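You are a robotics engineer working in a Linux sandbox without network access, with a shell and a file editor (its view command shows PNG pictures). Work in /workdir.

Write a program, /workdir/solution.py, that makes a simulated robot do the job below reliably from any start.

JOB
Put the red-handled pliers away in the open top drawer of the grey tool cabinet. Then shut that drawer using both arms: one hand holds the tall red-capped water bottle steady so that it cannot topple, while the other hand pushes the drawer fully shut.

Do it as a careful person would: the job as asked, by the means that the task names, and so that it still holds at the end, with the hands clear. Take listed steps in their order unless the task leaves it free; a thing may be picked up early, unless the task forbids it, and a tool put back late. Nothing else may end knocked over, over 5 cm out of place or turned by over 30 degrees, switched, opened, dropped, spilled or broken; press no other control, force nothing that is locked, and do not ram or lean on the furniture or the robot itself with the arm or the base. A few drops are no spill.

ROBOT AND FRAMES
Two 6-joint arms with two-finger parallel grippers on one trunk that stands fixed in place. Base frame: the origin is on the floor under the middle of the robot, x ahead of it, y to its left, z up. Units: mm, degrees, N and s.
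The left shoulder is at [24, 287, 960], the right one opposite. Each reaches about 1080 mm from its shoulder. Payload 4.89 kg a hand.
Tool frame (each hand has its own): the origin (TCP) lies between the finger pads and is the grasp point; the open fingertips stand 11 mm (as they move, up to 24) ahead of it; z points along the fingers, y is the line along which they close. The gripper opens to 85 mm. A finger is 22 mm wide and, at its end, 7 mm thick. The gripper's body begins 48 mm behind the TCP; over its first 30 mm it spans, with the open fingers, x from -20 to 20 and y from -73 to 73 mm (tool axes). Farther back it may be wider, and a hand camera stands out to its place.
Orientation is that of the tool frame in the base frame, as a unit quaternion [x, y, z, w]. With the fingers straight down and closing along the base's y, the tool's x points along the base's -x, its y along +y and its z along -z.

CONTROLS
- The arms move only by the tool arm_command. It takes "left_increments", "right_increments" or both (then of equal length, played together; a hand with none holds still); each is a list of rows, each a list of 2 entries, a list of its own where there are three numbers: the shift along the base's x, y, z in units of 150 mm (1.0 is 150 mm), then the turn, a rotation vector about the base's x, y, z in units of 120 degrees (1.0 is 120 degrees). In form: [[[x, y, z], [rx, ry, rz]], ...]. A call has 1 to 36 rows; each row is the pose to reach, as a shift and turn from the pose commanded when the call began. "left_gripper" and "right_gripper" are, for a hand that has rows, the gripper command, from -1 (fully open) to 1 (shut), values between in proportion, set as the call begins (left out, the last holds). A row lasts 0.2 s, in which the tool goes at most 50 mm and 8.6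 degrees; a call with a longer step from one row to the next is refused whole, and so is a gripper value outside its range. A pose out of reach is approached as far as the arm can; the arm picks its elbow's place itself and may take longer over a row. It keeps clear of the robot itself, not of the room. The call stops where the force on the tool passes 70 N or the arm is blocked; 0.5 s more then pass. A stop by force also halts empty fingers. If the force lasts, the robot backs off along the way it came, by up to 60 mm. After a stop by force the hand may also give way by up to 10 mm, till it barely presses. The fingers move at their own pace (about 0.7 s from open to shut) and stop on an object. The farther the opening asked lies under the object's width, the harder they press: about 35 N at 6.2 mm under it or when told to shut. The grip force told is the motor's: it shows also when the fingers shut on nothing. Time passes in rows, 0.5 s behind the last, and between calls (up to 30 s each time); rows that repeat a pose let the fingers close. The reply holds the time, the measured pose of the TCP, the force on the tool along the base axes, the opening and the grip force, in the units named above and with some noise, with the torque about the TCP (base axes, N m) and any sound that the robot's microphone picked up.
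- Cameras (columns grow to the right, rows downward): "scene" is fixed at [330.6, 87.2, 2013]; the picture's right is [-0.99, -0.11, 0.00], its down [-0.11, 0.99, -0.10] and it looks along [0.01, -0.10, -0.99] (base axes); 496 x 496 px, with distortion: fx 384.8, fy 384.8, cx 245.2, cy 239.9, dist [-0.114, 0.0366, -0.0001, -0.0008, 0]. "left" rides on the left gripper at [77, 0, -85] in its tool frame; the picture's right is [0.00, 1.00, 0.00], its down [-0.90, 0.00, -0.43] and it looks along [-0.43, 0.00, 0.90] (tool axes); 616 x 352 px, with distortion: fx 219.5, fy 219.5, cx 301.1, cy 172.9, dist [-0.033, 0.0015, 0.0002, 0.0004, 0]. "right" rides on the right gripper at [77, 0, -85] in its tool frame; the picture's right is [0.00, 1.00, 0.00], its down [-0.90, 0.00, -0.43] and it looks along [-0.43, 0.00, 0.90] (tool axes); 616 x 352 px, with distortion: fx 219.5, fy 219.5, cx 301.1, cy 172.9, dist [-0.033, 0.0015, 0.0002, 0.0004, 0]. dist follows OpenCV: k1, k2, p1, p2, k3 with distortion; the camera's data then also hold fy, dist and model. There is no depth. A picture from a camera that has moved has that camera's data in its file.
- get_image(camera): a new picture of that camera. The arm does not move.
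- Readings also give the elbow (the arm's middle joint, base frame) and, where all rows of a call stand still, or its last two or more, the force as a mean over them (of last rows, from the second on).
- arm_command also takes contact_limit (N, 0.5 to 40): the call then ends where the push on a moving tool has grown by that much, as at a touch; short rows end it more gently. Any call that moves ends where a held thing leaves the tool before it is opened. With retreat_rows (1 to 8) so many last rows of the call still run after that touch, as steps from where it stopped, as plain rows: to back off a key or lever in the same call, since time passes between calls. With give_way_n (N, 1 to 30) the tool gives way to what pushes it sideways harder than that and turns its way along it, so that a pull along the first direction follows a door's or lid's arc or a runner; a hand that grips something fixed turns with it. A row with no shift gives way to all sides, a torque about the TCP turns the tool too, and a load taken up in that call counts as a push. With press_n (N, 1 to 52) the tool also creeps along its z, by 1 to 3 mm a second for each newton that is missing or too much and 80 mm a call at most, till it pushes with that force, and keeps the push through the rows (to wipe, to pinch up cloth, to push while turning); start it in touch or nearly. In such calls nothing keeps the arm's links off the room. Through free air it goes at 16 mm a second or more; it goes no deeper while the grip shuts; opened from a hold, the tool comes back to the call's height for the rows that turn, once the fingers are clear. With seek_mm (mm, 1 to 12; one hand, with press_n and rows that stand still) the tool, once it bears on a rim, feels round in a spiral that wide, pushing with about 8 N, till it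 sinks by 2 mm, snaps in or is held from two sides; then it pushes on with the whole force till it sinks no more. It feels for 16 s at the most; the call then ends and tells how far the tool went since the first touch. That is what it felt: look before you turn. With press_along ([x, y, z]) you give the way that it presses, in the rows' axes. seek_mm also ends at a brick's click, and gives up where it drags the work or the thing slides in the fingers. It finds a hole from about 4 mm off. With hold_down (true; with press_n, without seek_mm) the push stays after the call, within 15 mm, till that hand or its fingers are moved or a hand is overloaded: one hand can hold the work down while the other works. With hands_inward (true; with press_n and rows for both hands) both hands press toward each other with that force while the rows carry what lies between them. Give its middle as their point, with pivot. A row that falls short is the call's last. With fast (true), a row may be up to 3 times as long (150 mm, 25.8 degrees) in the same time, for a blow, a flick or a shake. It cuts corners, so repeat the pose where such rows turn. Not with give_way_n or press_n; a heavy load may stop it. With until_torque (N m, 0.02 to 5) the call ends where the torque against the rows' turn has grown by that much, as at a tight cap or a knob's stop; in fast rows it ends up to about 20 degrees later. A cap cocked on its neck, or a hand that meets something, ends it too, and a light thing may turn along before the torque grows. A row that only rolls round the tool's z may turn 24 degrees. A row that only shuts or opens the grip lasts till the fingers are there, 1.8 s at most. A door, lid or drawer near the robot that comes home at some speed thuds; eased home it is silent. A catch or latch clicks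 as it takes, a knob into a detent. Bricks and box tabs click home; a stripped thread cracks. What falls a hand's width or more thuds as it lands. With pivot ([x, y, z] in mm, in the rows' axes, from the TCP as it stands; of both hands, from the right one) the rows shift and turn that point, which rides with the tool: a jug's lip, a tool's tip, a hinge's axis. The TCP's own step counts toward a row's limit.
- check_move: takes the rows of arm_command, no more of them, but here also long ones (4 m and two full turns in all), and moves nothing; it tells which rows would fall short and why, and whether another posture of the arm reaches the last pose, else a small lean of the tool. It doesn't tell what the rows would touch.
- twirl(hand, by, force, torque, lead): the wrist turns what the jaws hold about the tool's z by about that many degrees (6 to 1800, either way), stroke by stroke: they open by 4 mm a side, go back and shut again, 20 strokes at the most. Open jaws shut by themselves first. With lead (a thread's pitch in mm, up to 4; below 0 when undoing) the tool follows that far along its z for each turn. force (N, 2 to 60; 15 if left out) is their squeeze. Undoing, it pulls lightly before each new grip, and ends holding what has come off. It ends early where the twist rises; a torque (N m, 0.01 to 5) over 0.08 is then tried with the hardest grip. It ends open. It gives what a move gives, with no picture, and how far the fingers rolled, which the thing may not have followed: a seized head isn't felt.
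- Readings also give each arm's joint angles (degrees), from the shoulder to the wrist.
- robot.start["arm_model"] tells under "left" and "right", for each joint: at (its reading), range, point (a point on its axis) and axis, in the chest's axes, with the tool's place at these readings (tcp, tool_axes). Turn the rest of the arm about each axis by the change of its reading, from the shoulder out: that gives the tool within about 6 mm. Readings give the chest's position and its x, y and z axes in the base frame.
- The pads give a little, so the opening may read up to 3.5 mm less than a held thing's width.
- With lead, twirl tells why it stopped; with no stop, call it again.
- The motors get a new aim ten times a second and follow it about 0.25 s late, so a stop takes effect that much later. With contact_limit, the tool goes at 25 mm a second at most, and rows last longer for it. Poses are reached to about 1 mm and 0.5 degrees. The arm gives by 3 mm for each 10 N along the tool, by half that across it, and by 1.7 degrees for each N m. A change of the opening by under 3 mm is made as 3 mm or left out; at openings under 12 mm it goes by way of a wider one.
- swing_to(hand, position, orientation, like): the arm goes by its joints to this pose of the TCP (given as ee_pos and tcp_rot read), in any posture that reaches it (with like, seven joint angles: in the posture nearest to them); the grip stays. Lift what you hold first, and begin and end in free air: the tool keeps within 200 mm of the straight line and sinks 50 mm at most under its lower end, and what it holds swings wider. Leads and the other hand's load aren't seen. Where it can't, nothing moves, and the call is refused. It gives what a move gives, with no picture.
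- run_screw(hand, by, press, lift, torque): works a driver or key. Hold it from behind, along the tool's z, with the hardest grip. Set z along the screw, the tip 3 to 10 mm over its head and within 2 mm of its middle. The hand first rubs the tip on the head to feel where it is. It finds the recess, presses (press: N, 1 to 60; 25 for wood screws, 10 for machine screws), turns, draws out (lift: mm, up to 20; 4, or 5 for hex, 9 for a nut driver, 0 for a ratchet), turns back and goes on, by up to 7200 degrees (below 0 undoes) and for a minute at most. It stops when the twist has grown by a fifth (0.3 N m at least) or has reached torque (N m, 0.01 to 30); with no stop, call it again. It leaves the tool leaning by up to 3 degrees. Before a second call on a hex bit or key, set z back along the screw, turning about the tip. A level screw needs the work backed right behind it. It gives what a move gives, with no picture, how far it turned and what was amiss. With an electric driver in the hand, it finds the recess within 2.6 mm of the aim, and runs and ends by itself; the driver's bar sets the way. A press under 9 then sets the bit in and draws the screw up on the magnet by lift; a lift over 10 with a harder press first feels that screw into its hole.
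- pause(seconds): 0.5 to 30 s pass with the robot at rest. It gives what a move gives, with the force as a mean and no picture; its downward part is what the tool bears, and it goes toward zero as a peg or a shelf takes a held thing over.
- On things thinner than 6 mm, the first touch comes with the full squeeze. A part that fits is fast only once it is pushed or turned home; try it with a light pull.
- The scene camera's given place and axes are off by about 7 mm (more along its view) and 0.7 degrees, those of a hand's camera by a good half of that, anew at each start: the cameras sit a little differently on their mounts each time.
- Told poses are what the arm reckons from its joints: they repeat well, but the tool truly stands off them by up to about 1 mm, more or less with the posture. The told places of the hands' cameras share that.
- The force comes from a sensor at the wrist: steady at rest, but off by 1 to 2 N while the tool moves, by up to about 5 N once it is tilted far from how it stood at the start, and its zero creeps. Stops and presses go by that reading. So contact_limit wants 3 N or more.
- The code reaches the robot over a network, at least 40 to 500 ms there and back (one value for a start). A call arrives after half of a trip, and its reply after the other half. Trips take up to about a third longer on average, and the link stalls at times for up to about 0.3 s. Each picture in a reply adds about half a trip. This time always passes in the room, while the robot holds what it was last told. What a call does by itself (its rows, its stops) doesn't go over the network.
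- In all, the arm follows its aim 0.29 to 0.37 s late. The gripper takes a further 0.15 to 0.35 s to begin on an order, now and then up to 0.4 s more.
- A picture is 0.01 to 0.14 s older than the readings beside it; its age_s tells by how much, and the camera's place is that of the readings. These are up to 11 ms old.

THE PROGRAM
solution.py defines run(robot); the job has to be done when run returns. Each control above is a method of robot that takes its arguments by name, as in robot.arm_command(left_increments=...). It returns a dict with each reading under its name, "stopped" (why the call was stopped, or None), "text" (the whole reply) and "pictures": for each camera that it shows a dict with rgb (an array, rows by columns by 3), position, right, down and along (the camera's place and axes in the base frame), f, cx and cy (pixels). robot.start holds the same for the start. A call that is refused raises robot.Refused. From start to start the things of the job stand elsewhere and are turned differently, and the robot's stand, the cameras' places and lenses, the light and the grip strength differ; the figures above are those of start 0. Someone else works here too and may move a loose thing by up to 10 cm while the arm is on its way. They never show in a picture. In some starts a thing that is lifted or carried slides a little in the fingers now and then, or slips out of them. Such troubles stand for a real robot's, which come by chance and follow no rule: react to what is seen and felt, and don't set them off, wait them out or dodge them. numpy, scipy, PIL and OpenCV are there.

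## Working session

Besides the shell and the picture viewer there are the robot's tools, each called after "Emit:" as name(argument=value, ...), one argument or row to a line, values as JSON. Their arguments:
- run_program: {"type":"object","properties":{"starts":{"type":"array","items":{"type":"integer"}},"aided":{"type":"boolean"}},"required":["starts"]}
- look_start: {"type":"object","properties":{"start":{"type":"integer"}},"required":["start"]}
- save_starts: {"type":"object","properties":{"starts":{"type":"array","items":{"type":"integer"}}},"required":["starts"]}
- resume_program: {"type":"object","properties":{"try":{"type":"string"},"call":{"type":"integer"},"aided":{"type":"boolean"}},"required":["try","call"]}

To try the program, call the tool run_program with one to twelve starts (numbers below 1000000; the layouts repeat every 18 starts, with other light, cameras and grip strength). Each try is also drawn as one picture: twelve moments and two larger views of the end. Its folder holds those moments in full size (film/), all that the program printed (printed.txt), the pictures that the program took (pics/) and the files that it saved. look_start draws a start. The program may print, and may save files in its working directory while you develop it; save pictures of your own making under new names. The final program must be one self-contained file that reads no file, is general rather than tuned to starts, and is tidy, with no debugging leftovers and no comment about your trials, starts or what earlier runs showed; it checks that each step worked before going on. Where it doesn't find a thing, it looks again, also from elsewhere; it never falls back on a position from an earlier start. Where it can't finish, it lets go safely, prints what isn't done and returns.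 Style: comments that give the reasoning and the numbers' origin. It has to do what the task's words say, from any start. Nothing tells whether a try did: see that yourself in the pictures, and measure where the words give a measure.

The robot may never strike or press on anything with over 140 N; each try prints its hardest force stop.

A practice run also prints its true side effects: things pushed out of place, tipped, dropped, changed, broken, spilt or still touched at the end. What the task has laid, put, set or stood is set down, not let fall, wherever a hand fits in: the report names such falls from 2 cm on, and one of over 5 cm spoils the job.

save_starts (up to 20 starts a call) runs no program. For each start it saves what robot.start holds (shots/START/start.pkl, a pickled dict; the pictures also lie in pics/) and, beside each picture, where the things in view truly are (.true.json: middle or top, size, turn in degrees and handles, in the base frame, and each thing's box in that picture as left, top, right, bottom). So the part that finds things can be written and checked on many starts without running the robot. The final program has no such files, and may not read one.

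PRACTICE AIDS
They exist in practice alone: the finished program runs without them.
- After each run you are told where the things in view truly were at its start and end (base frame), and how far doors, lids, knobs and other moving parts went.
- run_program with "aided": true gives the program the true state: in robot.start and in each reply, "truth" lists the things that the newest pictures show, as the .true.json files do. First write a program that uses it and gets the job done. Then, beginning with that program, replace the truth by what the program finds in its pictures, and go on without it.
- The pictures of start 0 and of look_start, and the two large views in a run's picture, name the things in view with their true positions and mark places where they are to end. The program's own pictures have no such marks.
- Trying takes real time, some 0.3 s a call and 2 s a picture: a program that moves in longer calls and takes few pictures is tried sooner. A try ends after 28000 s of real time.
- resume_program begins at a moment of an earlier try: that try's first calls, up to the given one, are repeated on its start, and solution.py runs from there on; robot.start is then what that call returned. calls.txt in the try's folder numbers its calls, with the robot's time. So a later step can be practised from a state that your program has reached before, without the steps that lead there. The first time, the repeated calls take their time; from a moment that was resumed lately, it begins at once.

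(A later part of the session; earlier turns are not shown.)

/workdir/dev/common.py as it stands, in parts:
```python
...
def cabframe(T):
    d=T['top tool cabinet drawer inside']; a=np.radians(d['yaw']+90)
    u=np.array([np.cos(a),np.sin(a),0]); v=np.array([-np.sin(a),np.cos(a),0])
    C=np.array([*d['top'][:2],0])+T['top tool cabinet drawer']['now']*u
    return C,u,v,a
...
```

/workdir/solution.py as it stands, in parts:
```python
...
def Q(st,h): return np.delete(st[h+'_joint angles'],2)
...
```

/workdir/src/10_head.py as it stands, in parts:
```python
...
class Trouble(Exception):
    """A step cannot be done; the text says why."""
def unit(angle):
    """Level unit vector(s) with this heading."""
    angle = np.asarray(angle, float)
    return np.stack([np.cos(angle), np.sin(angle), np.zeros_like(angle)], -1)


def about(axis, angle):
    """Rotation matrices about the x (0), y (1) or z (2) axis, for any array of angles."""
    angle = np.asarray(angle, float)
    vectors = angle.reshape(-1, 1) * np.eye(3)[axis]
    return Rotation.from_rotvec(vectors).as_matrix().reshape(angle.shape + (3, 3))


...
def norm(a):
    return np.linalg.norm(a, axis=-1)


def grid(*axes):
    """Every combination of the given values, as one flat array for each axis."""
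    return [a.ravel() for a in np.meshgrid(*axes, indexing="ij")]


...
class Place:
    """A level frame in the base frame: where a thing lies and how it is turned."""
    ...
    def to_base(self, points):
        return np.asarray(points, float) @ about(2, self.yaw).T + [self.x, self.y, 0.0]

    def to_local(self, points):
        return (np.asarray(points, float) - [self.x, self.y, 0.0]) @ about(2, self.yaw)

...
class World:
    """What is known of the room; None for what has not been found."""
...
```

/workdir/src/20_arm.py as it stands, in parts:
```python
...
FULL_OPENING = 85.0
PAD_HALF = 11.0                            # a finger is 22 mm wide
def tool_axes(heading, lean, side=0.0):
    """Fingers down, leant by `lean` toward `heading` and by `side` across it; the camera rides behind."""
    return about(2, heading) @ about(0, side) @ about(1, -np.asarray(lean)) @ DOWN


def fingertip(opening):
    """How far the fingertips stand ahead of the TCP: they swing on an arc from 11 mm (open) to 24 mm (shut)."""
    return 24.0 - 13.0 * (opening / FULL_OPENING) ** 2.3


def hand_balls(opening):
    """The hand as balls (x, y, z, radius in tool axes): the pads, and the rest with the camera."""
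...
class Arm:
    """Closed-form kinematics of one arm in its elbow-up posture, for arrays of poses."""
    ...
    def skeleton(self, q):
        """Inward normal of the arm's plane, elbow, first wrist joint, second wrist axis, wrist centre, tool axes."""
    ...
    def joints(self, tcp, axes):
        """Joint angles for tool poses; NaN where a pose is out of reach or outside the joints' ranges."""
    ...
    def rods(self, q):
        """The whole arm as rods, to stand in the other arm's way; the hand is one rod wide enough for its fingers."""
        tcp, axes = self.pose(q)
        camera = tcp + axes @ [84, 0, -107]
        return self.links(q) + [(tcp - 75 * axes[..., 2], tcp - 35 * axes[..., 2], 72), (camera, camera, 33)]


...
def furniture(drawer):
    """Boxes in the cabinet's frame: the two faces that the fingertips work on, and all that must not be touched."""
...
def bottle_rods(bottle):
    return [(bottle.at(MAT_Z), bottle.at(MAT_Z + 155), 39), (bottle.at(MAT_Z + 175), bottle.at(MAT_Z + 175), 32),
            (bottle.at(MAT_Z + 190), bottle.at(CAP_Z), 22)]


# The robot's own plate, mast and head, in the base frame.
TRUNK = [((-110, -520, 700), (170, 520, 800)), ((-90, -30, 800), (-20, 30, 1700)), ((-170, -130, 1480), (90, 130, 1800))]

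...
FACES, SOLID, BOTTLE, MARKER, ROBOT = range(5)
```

```bash
cd /workdir/src; python3 - <<'EOF'
s=open('20_arm.py').read()
s=s.replace("TRUNK = [((-110, -520, 700), (170, 520, 800)), ((-90, -30, 800), (-20, 30, 1700)), ((-170, -130, 1480), (90, 130, 1800))]",
"TRUNK = [((-125, -560, 700), (165, 560, 800)), ((-120, -28, 800), (-64, 28, 1300)),\n         ((-220, -130, 1250), (0, 130, 1600))]")
open('20_arm.py','w').write(s)
EOF
cat > 30_plan.py <<'EOF'
# ---------------------------------------------------------------------------------------------------------------
# Planning
# ---------------------------------------------------------------------------------------------------------------

# Least gaps (FACES, SOLID, BOTTLE, MARKER, ROBOT) for close work and for free travel, and the gaps from which on
# more room is of no worth. Things are known to about 3 mm, and the balls and rods are a little oversize.
NEED_WORK = np.array([-2.0, 5.0, 12.0, 1.0, 10.0])
NEED_TRAVEL = np.array([20.0, 15.0, 25.0, 15.0, 15.0])
AMPLE_WORK = np.array([-2.0, 25.0, 60.0, 12.0, 50.0])
AMPLE_TRAVEL = np.array([60.0, 50.0, 120.0, 40.0, 60.0])

HOVER_HIGH, HOVER_LOW = 110.0, 45.0   # over the grip pose: heights to look from; the lower is the carrying height
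HOLD_Z = MAT_Z + 142.0                # high on the bottle's cylinder, with the whole pad still on it
HOLD_SHORT = 3.0                      # the TCP stays this far short of the bottle's axis, so the palm is clear of it
HOLD_FAR, HOLD_NEAR = 125.0, 80.0     # distances to look at the bottle from; nearer, the palm hides the cap
PUSH_RUN_UP = 25.0                    # the fingers come down this far before the pull


def line(tcp_a, axes_a, tcp_b, axes_b, count):
    """Evenly spaced poses on the straight way from one pose to another, both ends included."""
    part = np.linspace(0, 1, count)[:, None]
    turn = Rotation.from_matrix(axes_b @ axes_a.T).as_rotvec()
    return tcp_a + part * (tcp_b - tcp_a), Rotation.from_rotvec(part * turn).as_matrix() @ axes_a


@dataclass
class Grip:
    """A grip on the pliers: the TCP and the tool's axes in the pliers' own frame, and the opening to come with."""
    hand: str
    tcp: np.ndarray
    axes: np.ndarray
    opening: float
    width: float

    def pose(self, pliers, floor):
        return pliers.to_base(self.tcp) + floor * UP, about(2, pliers.yaw) @ self.axes

    def load(self):
        """The pliers as balls in tool axes."""
        balls = [(x, s * y, HANDLE_RADIUS) for x, y in zip(HANDLE_X, HANDLE_Y) for s in (-1, 1)]
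        balls += [(x, 0, HANDLE_RADIUS) for x in np.linspace(20, JAW_X - 6, 4)]
        return np.c_[(np.array(balls) - self.tcp) @ self.axes, np.full(len(balls), HANDLE_RADIUS)]


class Planner:
    """Chooses poses and ways that the arms can reach and that keep clear of everything known."""

    def __init__(self, arms, world, joints_now):
        self.arms, self.world, self.joints_now = arms, world, joints_now
        self.random = np.random.default_rng(0)

    def gaps(self, hand, q, opening, load=None, other=None, world=None, holding=False):
        """The least gap of each kind for each set of joint angles (n, 6); hugely negative where they are NaN.

        `other` stands for the other arm's joints. With `holding`, the hand itself may be at the bottle.
        """
        world, arm = world or self.world, self.arms[hand]
        result = np.full((len(q), 5), -1e3)
        valid = ~np.isnan(q[:, 0])
        if not valid.any():
            return result
        q = q[valid]
        tcp, axes = arm.pose(q)
        pads, rest = hand_balls(opening)
        if load is not None:
            pads = np.r_[pads, load]
        balls = np.r_[pads, rest]
        centres, radii = [tcp[:, None] + balls[:, :3] @ np.swapaxes(axes, 1, 2)], [balls[:, 3]]
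        links = arm.links(q)
        for (a, b, radius), count in zip(links[::-1], (6, 5, 6, 10, 4, 8, 4)):
            centres.append(a[:, None] + np.linspace(0, 1, count)[:, None] * (b - a)[:, None])
            radii.append(np.full(count, float(radius)))
        lower_wrist = sum(len(r) for r in radii[:3])          # the hand and the last two links can meet their own arm
        centres, radii = np.concatenate(centres, 1), np.concatenate(radii)
        tips, body, beyond_hand = slice(len(pads)), slice(len(pads), None), slice(len(balls), None)
        gaps = np.full((len(q), 5), 1e3)

        def note(kind, measure, obstacle, points=centres, part=slice(None)):
            gaps[:, kind] = np.minimum(gaps[:, kind], measure(points[:, part], radii[part], obstacle).min(1))

        if world.cabinet:
            local = world.cabinet.to_local(centres)
            faces, solid = furniture(world.drawer)
            for box in faces:
                note(FACES, box_gap, box, local, tips)
                note(SOLID, box_gap, box, local, body)
            for box in solid:
                note(SOLID, box_gap, box, local)
        if world.bottle:
            for rod in bottle_rods(world.bottle):
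                note(BOTTLE, rod_gap, rod, part=beyond_hand if holding else slice(None))
        if world.marker:
            ends = world.marker.to_base([[-58, 0, MAT_Z + 9], [58, 0, MAT_Z + 9]])
            note(MARKER, rod_gap, (*ends, 10))
        for box in TRUNK:
            note(ROBOT, box_gap, box)
        for rod in links[:2] + [(arm.base - 160 * UP, arm.base, 70)]:
            note(ROBOT, rod_gap, rod, part=slice(lower_wrist))
        note(ROBOT, rod_gap, links[3], part=slice(len(balls)))
        for rod in self.arms[OTHER[hand]].rods(self.joints_now(OTHER[hand]) if other is None else other):
            note(ROBOT, rod_gap, rod)
        result[valid] = gaps
        return result

    def crowding(self, hand, tcp, axes, opening, need=NEED_WORK, **scene):
        """A cost for each of n ways of m tool poses (n, m, ...): 0 with ample room, infinite where one is barred."""
        tcp, axes = np.broadcast_arrays(tcp[..., None], axes)
        q = self.arms[hand].joints(tcp[..., 0], axes)
        cost = np.full(len(q), np.inf)
        # A jump of a joint between neighbouring poses means that the wrist would have to unwind on the way.
        good = ~np.isnan(q).any((1, 2)) & np.all(np.abs(np.diff(q, axis=1)) < rad(70), (1, 2))
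        if good.any():
            gaps = self.gaps(hand, q[good].reshape(-1, 6), opening, **scene).reshape(good.sum(), -1, 5).min(1)
            short = np.maximum(AMPLE_WORK - gaps, 0) / np.maximum(AMPLE_WORK - NEED_WORK, 1)
            strain = np.maximum(rad(28) - q[good][..., 2].min(1), 0) / rad(17)      # a nearly stretched elbow
            cost[good] = np.where(np.all(gaps >= need, 1), 3 * np.sum(short ** 2, 1) + strain ** 2, np.inf)
        return cost

    def travel(self, hand, goal, opening):
        """Joint angles along a free way from where the arm is to `goal`: straight, or by one or two via points."""
        arm, start = self.arms[hand], self.joints_now(hand)
        ends = self.gaps(hand, np.array([start, goal]), opening)
        # The ends may be closer to things than free travel allows; the way must then just not get much closer.
        need = np.minimum(NEED_TRAVEL, ends.min(0) - 3)

        def rate(corners, count):
            part = np.linspace(0, 1, count)[:, None]
            ways = np.concatenate([corners[:, [i]] + part * (corners[:, [i + 1]] - corners[:, [i]])
                                   for i in range(corners.shape[1] - 1)], 1)
            gaps = self.gaps(hand, ways.reshape(-1, 6), opening).reshape(len(ways), -1, 5)
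            steps = norm(np.diff(arm.pose(ways)[0], axis=1)) + 100 * norm(np.diff(ways, axis=1))
            short = np.sum((np.maximum(AMPLE_TRAVEL - gaps, 0) / AMPLE_TRAVEL) ** 2, -1)
            cost = np.sum(steps * (1 + 8 * (short[:, 1:] + short[:, :-1])), 1)
            return np.where(np.all(gaps >= need, (1, 2)), cost, np.inf), ways

        for vias, spread in ((1, 14), (1, 28), (2, 22), (2, 40)):
            part = np.linspace(0, 1, vias + 2)[:, None]
            corners = np.repeat((start + part * (goal - start))[None], 100, 0)
            scatter = self.random.normal(0, rad(spread), (99, vias, 6)) * [0.6, 1, 1, 1, 0.6, 0.6]
            corners[1:, 1:-1] = np.clip(corners[1:, 1:-1] + scatter, arm.low, arm.high)
            rough = rate(corners, 12)[0]
            cost, ways = rate(corners[np.argsort(rough)[:8]], 70)
            if np.isfinite(cost.min()):
                return ways[np.argmin(cost)]
        raise Trouble(f"there is no free way for the {hand} arm")

    def raised(self, hand, tcp, height):
        """The TCP lifted off a grip pose. Near the end of its reach the arm can only rise if it also draws in:
        by 0.45 mm for each mm, after 20 mm straight up which free the fingers from the handles."""
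        outward = (tcp - self.arms[hand].base) * [1, 1, 0]
        reach = norm(outward)[..., None]
        return tcp + height * UP - 0.45 * max(height - 20, 0) * np.clip((reach - 780) / 60, 0, 1) * outward / reach

    def descent(self, hand, tcp, heights=(HOVER_HIGH, HOVER_LOW, 20, 0)):
        return np.stack([self.raised(hand, tcp, height) for height in heights], -2)

    def grips(self, pliers, floor, hands=HANDS):
        """Grips on the pliers that are within reach and clear of the other things, best first.

        The best is upright, square to the handles and on their front end, by the centre of mass. For reach or
        room the hand may lean along the pliers, which only turns the pads on the handles; lean across them a
        little, as long as the higher pad still gets below a handle's middle; or come a little askew, which
        the pliers follow as the fingers shut.
        """
        along, flip, lean, side, skew = grid([-16.0, -34.0, -55.0], [0, np.pi], rad(np.arange(-48, 49, 8)),
                                             rad([-7, -3.5, 0, 3.5, 7]), rad([-20, -10, 0, 10, 20]))
        width = 2 * (np.interp(-along, -HANDLE_X, HANDLE_Y) + HANDLE_RADIUS)
        axes = tool_axes(flip + skew, lean, side)
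        # The lowest corner of the shut pads ends 1.5 mm over the floor; the part of the pads beside the handles'
        # middle, 5 mm higher, is at `along`.
        corner = np.stack([PAD_HALF * np.sign(lean), -(width / 2 + 4) * np.sign(side), fingertip(width - 4)], -1)
        depth = -np.einsum("nj,nj->n", axes[:, 2], corner)
        touch = np.stack([np.clip(lean / rad(40), -1, 1) * 6, 0 * lean, fingertip(width - 4) - 5], -1)
        tcp = np.c_[along, 0 * along, 0 * along] - np.einsum("nij,nj->ni", axes, touch)
        tcp[:, 2] = depth + 1.5
        awkward = (((along + 16) / 25) ** 2 + (lean / rad(30)) ** 2 + (side / rad(5)) ** 2 + (skew / rad(11)) ** 2)
        base_tcp, base_axes = pliers.to_base(tcp) + floor * UP, about(2, pliers.yaw) @ axes
        found = []
        for hand, (opening, tight) in product(hands, ((FULL_OPENING - 5, 0.0), (66.0, 1.5))):
            way = self.descent(hand, base_tcp)
            # Askew, a pad's edge comes nearer to the handles, which also widen toward their ends.
            room = opening - width - 2 * PAD_HALF * np.abs(np.tan(skew)) - 4
            reachable = ~np.isnan(self.arms[hand].joints(way, base_axes[:, None])).any((1, 2)) & (room > 6)
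            order = np.flatnonzero(reachable)
            order = order[np.argsort(awkward[order])]
            for batch in np.array_split(order, len(order) // 250 + 1):
                cost = awkward[batch] + tight + self.crowding(hand, way[batch], base_axes[batch, None], opening)
                found += [(c, Grip(hand, tcp[i], axes[i], opening, width[i])) for c, i in zip(cost, batch) if c < 99]
                if np.sum(cost < 99) > 40:
                    break
        return [grip for _, grip in sorted(found, key=lambda pair: pair[0])]

    def carry(self, grip, tcp, axes):
        """The way from the lifted pose to a place in the drawer: (level way, the pose at the drawer's floor), or None.

        The hand only turns about the vertical, so the pliers stay level. The way stays over the top and the
        drawer, so that pliers which slip do not reach the floor of the room.
        """
        world, load = self.world, grip.load()
        heading = axes @ grip.axes[0]
        yaw = np.arctan2(heading[1], heading[0])
        opening_middle = (FRONT_IN - world.drawer - TOP_U) / 2
        u, v, turn = grid(opening_middle + np.array([-20, 0, 20]), np.arange(-160, 161, 40), rad(np.arange(-200, 201, 10)))
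        turned = about(2, turn) @ axes
        middle = np.array([(JAW_X + HANDLE_X[-1]) / 2, 0, 0])
        ends = world.cabinet.to_base(np.c_[u, v, 0 * u + FLOOR_Z]) + about(2, yaw + turn) @ (grip.tcp - middle)
        above = ends * [1, 1, 0] + tcp[2] * UP
        crosswise = np.abs(np.cos(yaw + turn - world.cabinet.yaw))
        cost = 2 * crosswise ** 2 + np.abs(turn) / 2 + norm(above - tcp) / 300 + (v / 250) ** 2
        keep = np.flatnonzero(crosswise < 0.8)
        column = np.linspace(above[keep], ends[keep], 5, axis=1)
        cost = cost[keep] + self.crowding(grip.hand, column, turned[keep, None], grip.width + 14, load=load)
        best = [keep[i] for i in np.argsort(cost)[:40] if np.isfinite(cost[i])]

        part = np.linspace(0, 1, 21)
        sideways, hurry = grid([0, -50, 50, -110, 110, -180, 180], [1, 0.5, 2])    # bow of the way; when it turns
        choices = []
        for i in best:
            across = np.cross(UP, above[i] - tcp) / max(norm(above[i] - tcp), 1)
            way = tcp + part[:, None] * (above[i] - tcp) + (sideways[:, None] * np.sin(np.pi * part))[..., None] * across
            progress = np.where(hurry[:, None] < 1, 1 - (1 - part) ** 2, part ** hurry[:, None])
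            way_axes = about(2, turn[i] * progress) @ axes
            local = world.cabinet.to_local(way)
            inside = np.all((np.abs(local[..., 1]) < np.where(local[..., 0] > -TOP_U, TOP_V, DRAWER_V - 60))
                            & (local[..., 0] > FRONT_IN - world.drawer + 60), 1)
            total = (self.crowding(grip.hand, way, way_axes, grip.width, load=load) + np.abs(sideways) / 100
                     + 0.2 * (hurry != 1) + np.where(inside, 0, np.inf))
            j = np.argmin(total)
            if np.isfinite(total[j]):
                choices.append((total[j] + cost[keep == i][0], way[j], way_axes[j], ends[i]))
                if total[j] < 0.5 or len(choices) == 6:
                    break
        return min(choices, key=lambda choice: choice[0])[1:] if choices else None

    def pick(self, pliers, floor):
        """The best grip from which the pliers can also be carried to the drawer."""
        tried = []
        for grip in self.grips(pliers, floor):
            # Grips of one hand with much the same axes fare alike on the carry.
            if any(g.hand == grip.hand and np.trace(g.axes.T @ grip.axes) > 2.93 for g in tried):
                continue
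            tcp, axes = grip.pose(pliers, floor)
            if self.carry(grip, self.raised(grip.hand, tcp, HOVER_LOW), axes):
                return grip
            tried.append(grip)
            if len(tried) == 10:
                break
        return None

    @staticmethod
    def hold_way(bottle, axes, distances):
        """TCP places on the level way in to the bottle, at these distances from its axis."""
        forward = axes[..., 2] * [1, 1, 0]
        forward = forward / norm(forward)[..., None]
        return bottle.at(HOLD_Z) - np.asarray(distances, float)[:, None] * forward[..., None, :]

    def holds(self, hand):
        """(cost, tool axes) of the side grips on the bottle, best first. They close level, and dip by at least
        18 degrees, which keeps the wrist over the top, and at most 36, which keeps the palm off the shoulder."""
        outward = self.world.bottle.at(0) - self.arms[hand].base
        swing, dip = grid(rad(np.arange(-70, 71, 10)), rad([18, 24, 30, 36]))
        axes = tool_axes(np.arctan2(outward[1], outward[0]) + swing, np.pi / 2 - dip)
        way = self.hold_way(self.world.bottle, axes, [HOLD_FAR, HOLD_NEAR, 40, HOLD_SHORT])
        cost = self.crowding(hand, way, axes[:, None], FULL_OPENING, holding=True)
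        cost += (swing / rad(50)) ** 2 + ((dip - rad(21)) / rad(14)) ** 2
        return [(cost[i], axes[i]) for i in np.argsort(cost) if np.isfinite(cost[i])]

    def push(self, hand, other=None):
        """The best push on the pull: (cost, TCP with the shut fingers at the lip of the shut drawer, tool axes)."""
        world = self.world
        v, lean, twist = grid(np.arange(-220, 221, 55), rad([0, 12, 24]), rad([-30, 0, 30]))
        axes = tool_axes(world.cabinet.yaw + twist, lean)
        # The fingertips' leading corner meets the lip, which is 22 mm high, 14 mm under its top.
        corners = axes @ np.array([[-PAD_HALF, y, fingertip(0)] for y in (-7, 7)]).T
        lead = np.einsum("j,njk->nk", unit(world.cabinet.yaw), corners).max(1)
        home = world.cabinet.to_base(np.c_[PULL_OUT - lead, v, FRONT_Z - 14 - corners[:, 2].mean(1)])
        inward = unit(world.cabinet.yaw)
        start = home - (world.drawer + PUSH_RUN_UP) * inward
        cost = (v / 200) ** 2 + ((lean - rad(12)) / rad(20)) ** 2 + (twist / rad(25)) ** 2
        cost += self.crowding(hand, np.stack([start + 70 * UP, start], 1), axes[:, None], 0, other=other)
        for out in np.linspace(world.drawer, 0, 4):
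            # The drawer is taken as running ahead of the fingers, so that their own touch does not count.
            cost += self.crowding(hand, (home - out * inward)[:, None], axes[:, None], 0, other=other,
                                  world=replace(world, drawer=out - PUSH_RUN_UP)) / 2
        best = np.argmin(cost)
        return cost[best], home[best], axes[best]

    def hold_and_push(self):
        """Which hand holds the bottle and with what tool axes, so that the other can push."""
        choices = []
        for hand in HANDS:
            for cost, axes in self.holds(hand)[:8]:
                if choices and cost > min(choice[0] for choice in choices):
                    break
                held = self.arms[hand].joints(self.hold_way(self.world.bottle, axes, [HOLD_SHORT])[0], axes)
                choices.append((cost + self.push(OTHER[hand], held)[0], hand, axes))
        choices = [choice for choice in choices if np.isfinite(choice[0])]
        if not choices:
            raise Trouble("no hand can hold the bottle while the other reaches the drawer")
        return min(choices, key=lambda choice: choice[0])[1:]


EOF
cat > /workdir/dev/build.sh <<'EOF'
#!/bin/bash
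# build.sh [extra file]: joins the parts into solution.py
cd /workdir; cat src/[0-9]*.py > dev/sol.py; cat dev/sol.py $1 > solution.py
EOF
chmod +x /workdir/dev/build.sh; cd /workdir; cat src/[0-9]*.py > dev/sol.py; cd dev; cat > tplan.py <<'EOF'
import sys,time
from common import load,cabframe
import json
from sol import *
MK={2:(80,255),3:(80,240),4:(0,260),5:(30,110),6:(30,160),7:(70,130),8:(85,170),9:(150,220),10:(180,160),12:(65,110),13:(70,140),14:(150,170),15:(130,160),16:(150,165)}
def truth(i):
    s,T=load(i); C,u,v,a=cabframe(T); c=C+9*u
    cab=Place(c[0],c[1],a); b=T['deionized water bottle']['centre']
    if 'marker pen' in T: m=T['marker pen']['centre']
    else: m=C+MK[i][0]*u+MK[i][1]*v
    w=World(cab,250.,Place(b[0],b[1]),Place(m[0],m[1],a+np.pi/2))
    p=T['pliers']; yaw=rad(p['yaw'])
    o=np.array(p['centre'])+about(2,yaw)@[9,11,0]
    return s,w,Place(o[0],o[1],yaw-rad(1.5))
def park(arms):
    return {h:arms[h].joints(np.array([300,-arms[h].side*290,1290.]),tool_axes(arms[h].side*rad(20),rad(28))) for h in HANDS}
if __name__=='__main__':
  for i in range(18):
    s,w,pl=truth(i); arms={h:Arm(h,s) for h in HANDS}; Q=park(arms)
    P=Planner(arms,w,lambda h:Q[h])
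    if i==0: print(np.degrees(Q['left']),vars(arms['left']),P.gaps('left',Q['left'][None],85))
    t=time.time(); g=P.pick(pl,MAT_Z); t1=time.time()-t
    if g:
        tcp,ax=g.pose(pl,MAT_Z); q=arms[g.hand].joints(tcp,ax); way,wa,end=P.carry(g,P.raised(g.hand,tcp,HOVER_LOW),ax)
        z=g.axes[:,2]; y=g.axes[:,1]
        t=time.time(); P.travel(g.hand,arms[g.hand].joints(P.raised(g.hand,tcp,HOVER_HIGH),ax),g.opening); t3=time.time()-t
        print(i,g.hand,'open',g.opening,'w',g.width.round(),'lean %.0f side %.0f skew %.0f'%(np.degrees(np.arcsin(np.hypot(z[0],z[1]))),np.degrees(np.arcsin(y[2])),np.degrees(np.arcsin(y[0]))),'q3 %.0f'%np.degrees(q[2]),P.gaps(g.hand,q[None],g.opening)[0].round(),'end',w.cabinet.to_local(end).round(),'%.1fs %.1fs'%(t1,t3))
    else: print(i,'NO PICK',t1)
    t=time.time(); h,ax=P.hold_and_push(); t2=time.time()-t
    q=arms[h].joints(P.hold_way(w.bottle,ax,[3])[0],ax); c,home,pax=P.push(OTHER[h],q)
    print('      hold',h,np.degrees(q).round(),P.gaps(h,q[None],85,holding=True)[0].round(),'push %.1f'%c,w.cabinet.to_local(home).round(),'%.1fs'%t2)
EOF
python3 tplan.py
```

```text
[nan nan nan nan nan nan] {'side': np.float64(-1.0), 'base': array([ 60. , 419.8, 959.9]), 'upper': np.float64(424.95198102541246), 'fore': np.float64(391.9542188181457), 'offset': np.float64(134.01077), 'wrist': np.float64(100.06548999999998), 'tool': np.float64(242.03680999999995), 'low': array([-2.87979327, -1.57079633,  0.19198622, -1.06465084,  0.38397244,
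       -2.96705973]), 'high': array([2.87979327, 1.8675023 , 2.77507351, 4.6774824 , 2.75762022,
       2.96705973])} [[-1000. -1000. -1000. -1000. -1000.]]Traceback (most recent call last):
  File "/workdir/dev/tplan.py", line 26, in <module>
    t=time.time(); P.travel(g.hand,arms[g.hand].joints(P.raised(g.hand,tcp,HOVER_HIGH),ax),g.opening); t3=time.time()-t
                   ~~~~~~~~^^^^^^^^^^^^^^^^^^^^^^^^^^^^^^^^^^^^^^^^^^^^^^^^^^^^^^^^^^^^^^^^^^^^^^^^^^
  File "/workdir/dev/sol.py", line 406, in travel
    raise Trouble(f"there is no free way for the {hand} arm")
sol.Trouble: there is no free way for the left arm
```

```bash
cd /workdir/dev; python3 -c "
from tplan import *
s,w,pl=truth(0); arms={h:Arm(h,s) for h in HANDS}; a=arms['left']
for p,hd,ln in [((340,250,1290),-15,25),((340,220,1290),-15,25),((330,220,1280),-15,20),((360,240,1300),-15,28)]:
    q=a.joints(np.array(p,float),tool_axes(rad(hd),rad(ln))); print(p,np.degrees(q).round(),[x.round() for x in a.skeleton(q)[1:3]],a.skeleton(q)[4].round())
"
sed -i 's/np.array(\[300,-arms\[h\].side\*290,1290.\]),tool_axes(arms\[h\].side\*rad(20),rad(28))/np.array([340,-arms[h].side*240,1290.]),tool_axes(arms[h].side*rad(15),rad(25))/' tplan.py; python3 tplan.py
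```

```text
(340, 250, 1290) [  3. -37. 102.  89.  85. -11.] [array([-196.,  433., 1299.]), array([ 157.,  415., 1468.])] [ 241.  276. 1509.]
(340, 220, 1290) [ 11. -34. 101.  92.  88.  -3.] [array([-174.,  467., 1312.]), array([ 179.,  396., 1467.])] [ 241.  246. 1509.]
(330, 220, 1280) [ 12. -33.  99.  87.  89.  -3.] [array([-165.,  469., 1317.]), array([ 187.,  392., 1473.])] [ 250.  241. 1507.]
(360, 240, 1300) [  5. -35. 101.  94.  85.  -9.] [array([-184.,  440., 1308.]), array([ 173.,  410., 1467.])] [ 250.  269. 1514.]
[  5.86404388 -36.15972441 101.34188799  89.90314016  86.15242735
  -8.2924918 ] {'side': np.float64(-1.0), 'base': array([ 60. , 419.8, 959.9]), 'upper': np.float64(424.95198102541246), 'fore': np.float64(391.9542188181457), 'offset': np.float64(134.01077), 'wrist': np.float64(100.06548999999998), 'tool': np.float64(242.03680999999995), 'low': array([-2.87979327, -1.57079633,  0.19198622, -1.06465084,  0.38397244,
       -2.96705973]), 'high': array([2.87979327, 1.8675023 , 2.77507351, 4.6774824 , 2.75762022,
       2.96705973])} [[334.06909057  61.97053318 507.92275925 513.50222804  94.25472489]]
0 left open 80.0 w 50.0 lean 0 side 0 skew 0 q3 91 [ 10.  48. 153.  98.  95.] end [-345.   35.  874.] 1.5s 0.5s
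      hold right [  1.  15. 122. 208.  73.  -6.] [130.  51.  36. 200.  95.] push 0.7 [-274.  110.  938.] 1.3s
1 left open 80.0 w 50.0 lean 0 side 0 skew 0 q3 101 [ 10.  27. 452. 186.  91.] end [-326.   85.  874.] 1.1s 0.5s
      hold right [ -4.   9. 131. 210.  70.  -7.] [130.  60.  36. 417.  95.] push 0.1 [-279.   55.  935.] 0.9s
2 left open 80.0 w 50.0 lean 40 side -3 skew 10 q3 16 [ 9. 29. 38. 44. 62.] end [-327.   30.  878.] 1.8s 0.5s
      hold right [  0.  25. 107. 203.  76.  -5.] [130.  55.  36. 254.  95.] push 0.0 [-279.    0.  935.] 0.6s
3 right open 80.0 w 50.0 lean 32 side 3 skew 10 q3 44 [ 10.  42.  26. 128.  65.] end [-327.  -41.  879.] 1.9s 0.5s
      hold right [-13.  12. 126. 209.  72.  -6.] [130.  46.  36. 368.  95.] push 0.0 [-279.    0.  935.] 0.6s
4 left open 80.0 w 50.0 lean 24 side 4 skew 0 q3 24 [10. 45. 84. 55. 88.] end [-327.   82.  879.] 1.2s 0.5s
      hold right [  2.  28. 103. 202.  76.  -4.] [130.  55.  36. 188.  95.] push 0.0 [-279.    0.  935.] 0.7s
5 left open 80.0 w 50.0 lean 48 side 0 skew -0 q3 20 [  9.  35. 164.  44.  95.] end [-328.   53.  876.] 0.8s 0.5s
      hold right [ -0.  18. 119. 207.  74.  -5.] [130.  51.  36. 222.  95.] push 0.0 [-279.    0.  935.] 0.7s
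6 right open 80.0 w 50.0 lean 0 side 0 skew -0 q3 47 [ 10.  30.  82. 111.  90.] end [-326.    5.  874.] 1.0s 0.5s
      hold right [-19.  10. 129. 210.  71.  -6.] [130.  55.  36. 339.  95.] push 0.0 [-279.    0.  935.] 0.6s
7 left open 80.0 w 50.0 lean 40 side -3 skew -0 q3 23 [  9.  29. 140. 100.  75.] end [-327.   39.  878.] 1.1s 0.5s
      hold right [ -7.   9. 130. 210.  70.  -7.] [130.  58.  36. 321.  95.] push 0.0 [-279.    0.  935.] 0.7s
8 right open 80.0 w 50.0 lean 8 side 0 skew 0 q3 29 [10. 49. 37. 56. 95.] end [-327.   46.  876.] 7.7s 0.5s
      hold right [  1.  12. 126. 209.  72.  -6.] [130.  46.  36. 288.  95.] push 0.0 [-279.    0.  935.] 0.7s
9 right open 80.0 w 50.0 lean 0 side 0 skew -0 q3 77 [ 10.  48. 127. 250.  95.] end [-345.   -5.  874.] 1.1s 0.5s
      hold right [-18.  21. 113. 206.  75.  -5.] [130.  45.  36. 303.  95.] push 0.0 [-279.    0.  935.] 0.1s
10 left open 80.0 w 50.0 lean 16 side 0 skew 0 q3 34 [ 11.  48.  67. 106.  95.] end [-325.   37.  877.] 1.1s 0.5s
      hold left [ 22.  39.  82. 193.  79.  -4.] [130.  61.  36. 257.  95.] push 0.0 [-279.    0.  935.] 0.2s
11 left open 80.0 w 50.0 lean 0 side 0 skew 0 q3 99 [ 10.  48. 412. 105.  95.] end [-345.   45.  874.] 1.1s 0.5s
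      hold left [ 32.  53.  57. 180.  68.  -8.] [130.  56.  36.  85.  95.] push 0.7 [-274. -110.  938.] 1.2s
12 left open 80.0 w 50.0 lean 0 side 0 skew 0 q3 40 [ 10.  48. 119.  42.  95.] end [-345.   -5.  874.] 1.1s 0.5s
      hold right [  9.  26. 105. 203.  76.  -5.] [130.  61.  36. 311.  95.] push 0.0 [-279.    0.  935.] 0.7s
13 right open 80.0 w 50.0 lean 40 side 0 skew 0 q3 52 [10. 40. 37. 25. 95.] end [-365.  -39.  877.] 1.1s 0.5s
      hold right [  2.   2. 139. 212.  99.   3.] [130.  60.  36. 366.  84.] push 0.0 [-279.    0.  935.] 0.7s
14 left open 80.0 w 50.0 lean 32 side 0 skew -0 q3 29 [ 11.  44. 171. 140.  95.] end [-328.   31.  877.] 1.1s 0.5s
      hold right [ -7.  23. 110. 205.  75.  -5.] [130.  46.  36. 254.  95.] push 0.0 [-279.    0.  935.] 0.7s
15 left open 80.0 w 50.0 lean 0 side 0 skew 0 q3 102 [ 10.  37. 245. 191.  95.] end [-326.   45.  874.] 1.1s 0.5s
      hold left [  8.  42.  77. 191.  79.  -4.] [130.  55.  36.  83.  95.] push 0.0 [-279.   -0.  935.] 0.2s
16 left open 80.0 w 50.0 lean 16 side 0 skew 0 q3 32 [ 11.  48. 119. 201.  95.] end [-325.    3.  877.] 1.1s 0.5s
      hold right [-10.  21. 113. 206.  75.  -5.] [130.  45.  36. 266.  95.] push 0.0 [-279.    0.  935.] 0.6s
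17 left open 80.0 w 54.0 lean 0 side 0 skew -10 q3 73 [  9.  47. 168.   9.  90.] end [-344.  103.  874.] 1.3s 0.5s
      hold left [ 31.  35.  90. 197.  78.  -4.] [130.  45.  36. 145.  95.] push 0.4 [-279.  -55.  935.] 1.2s
```

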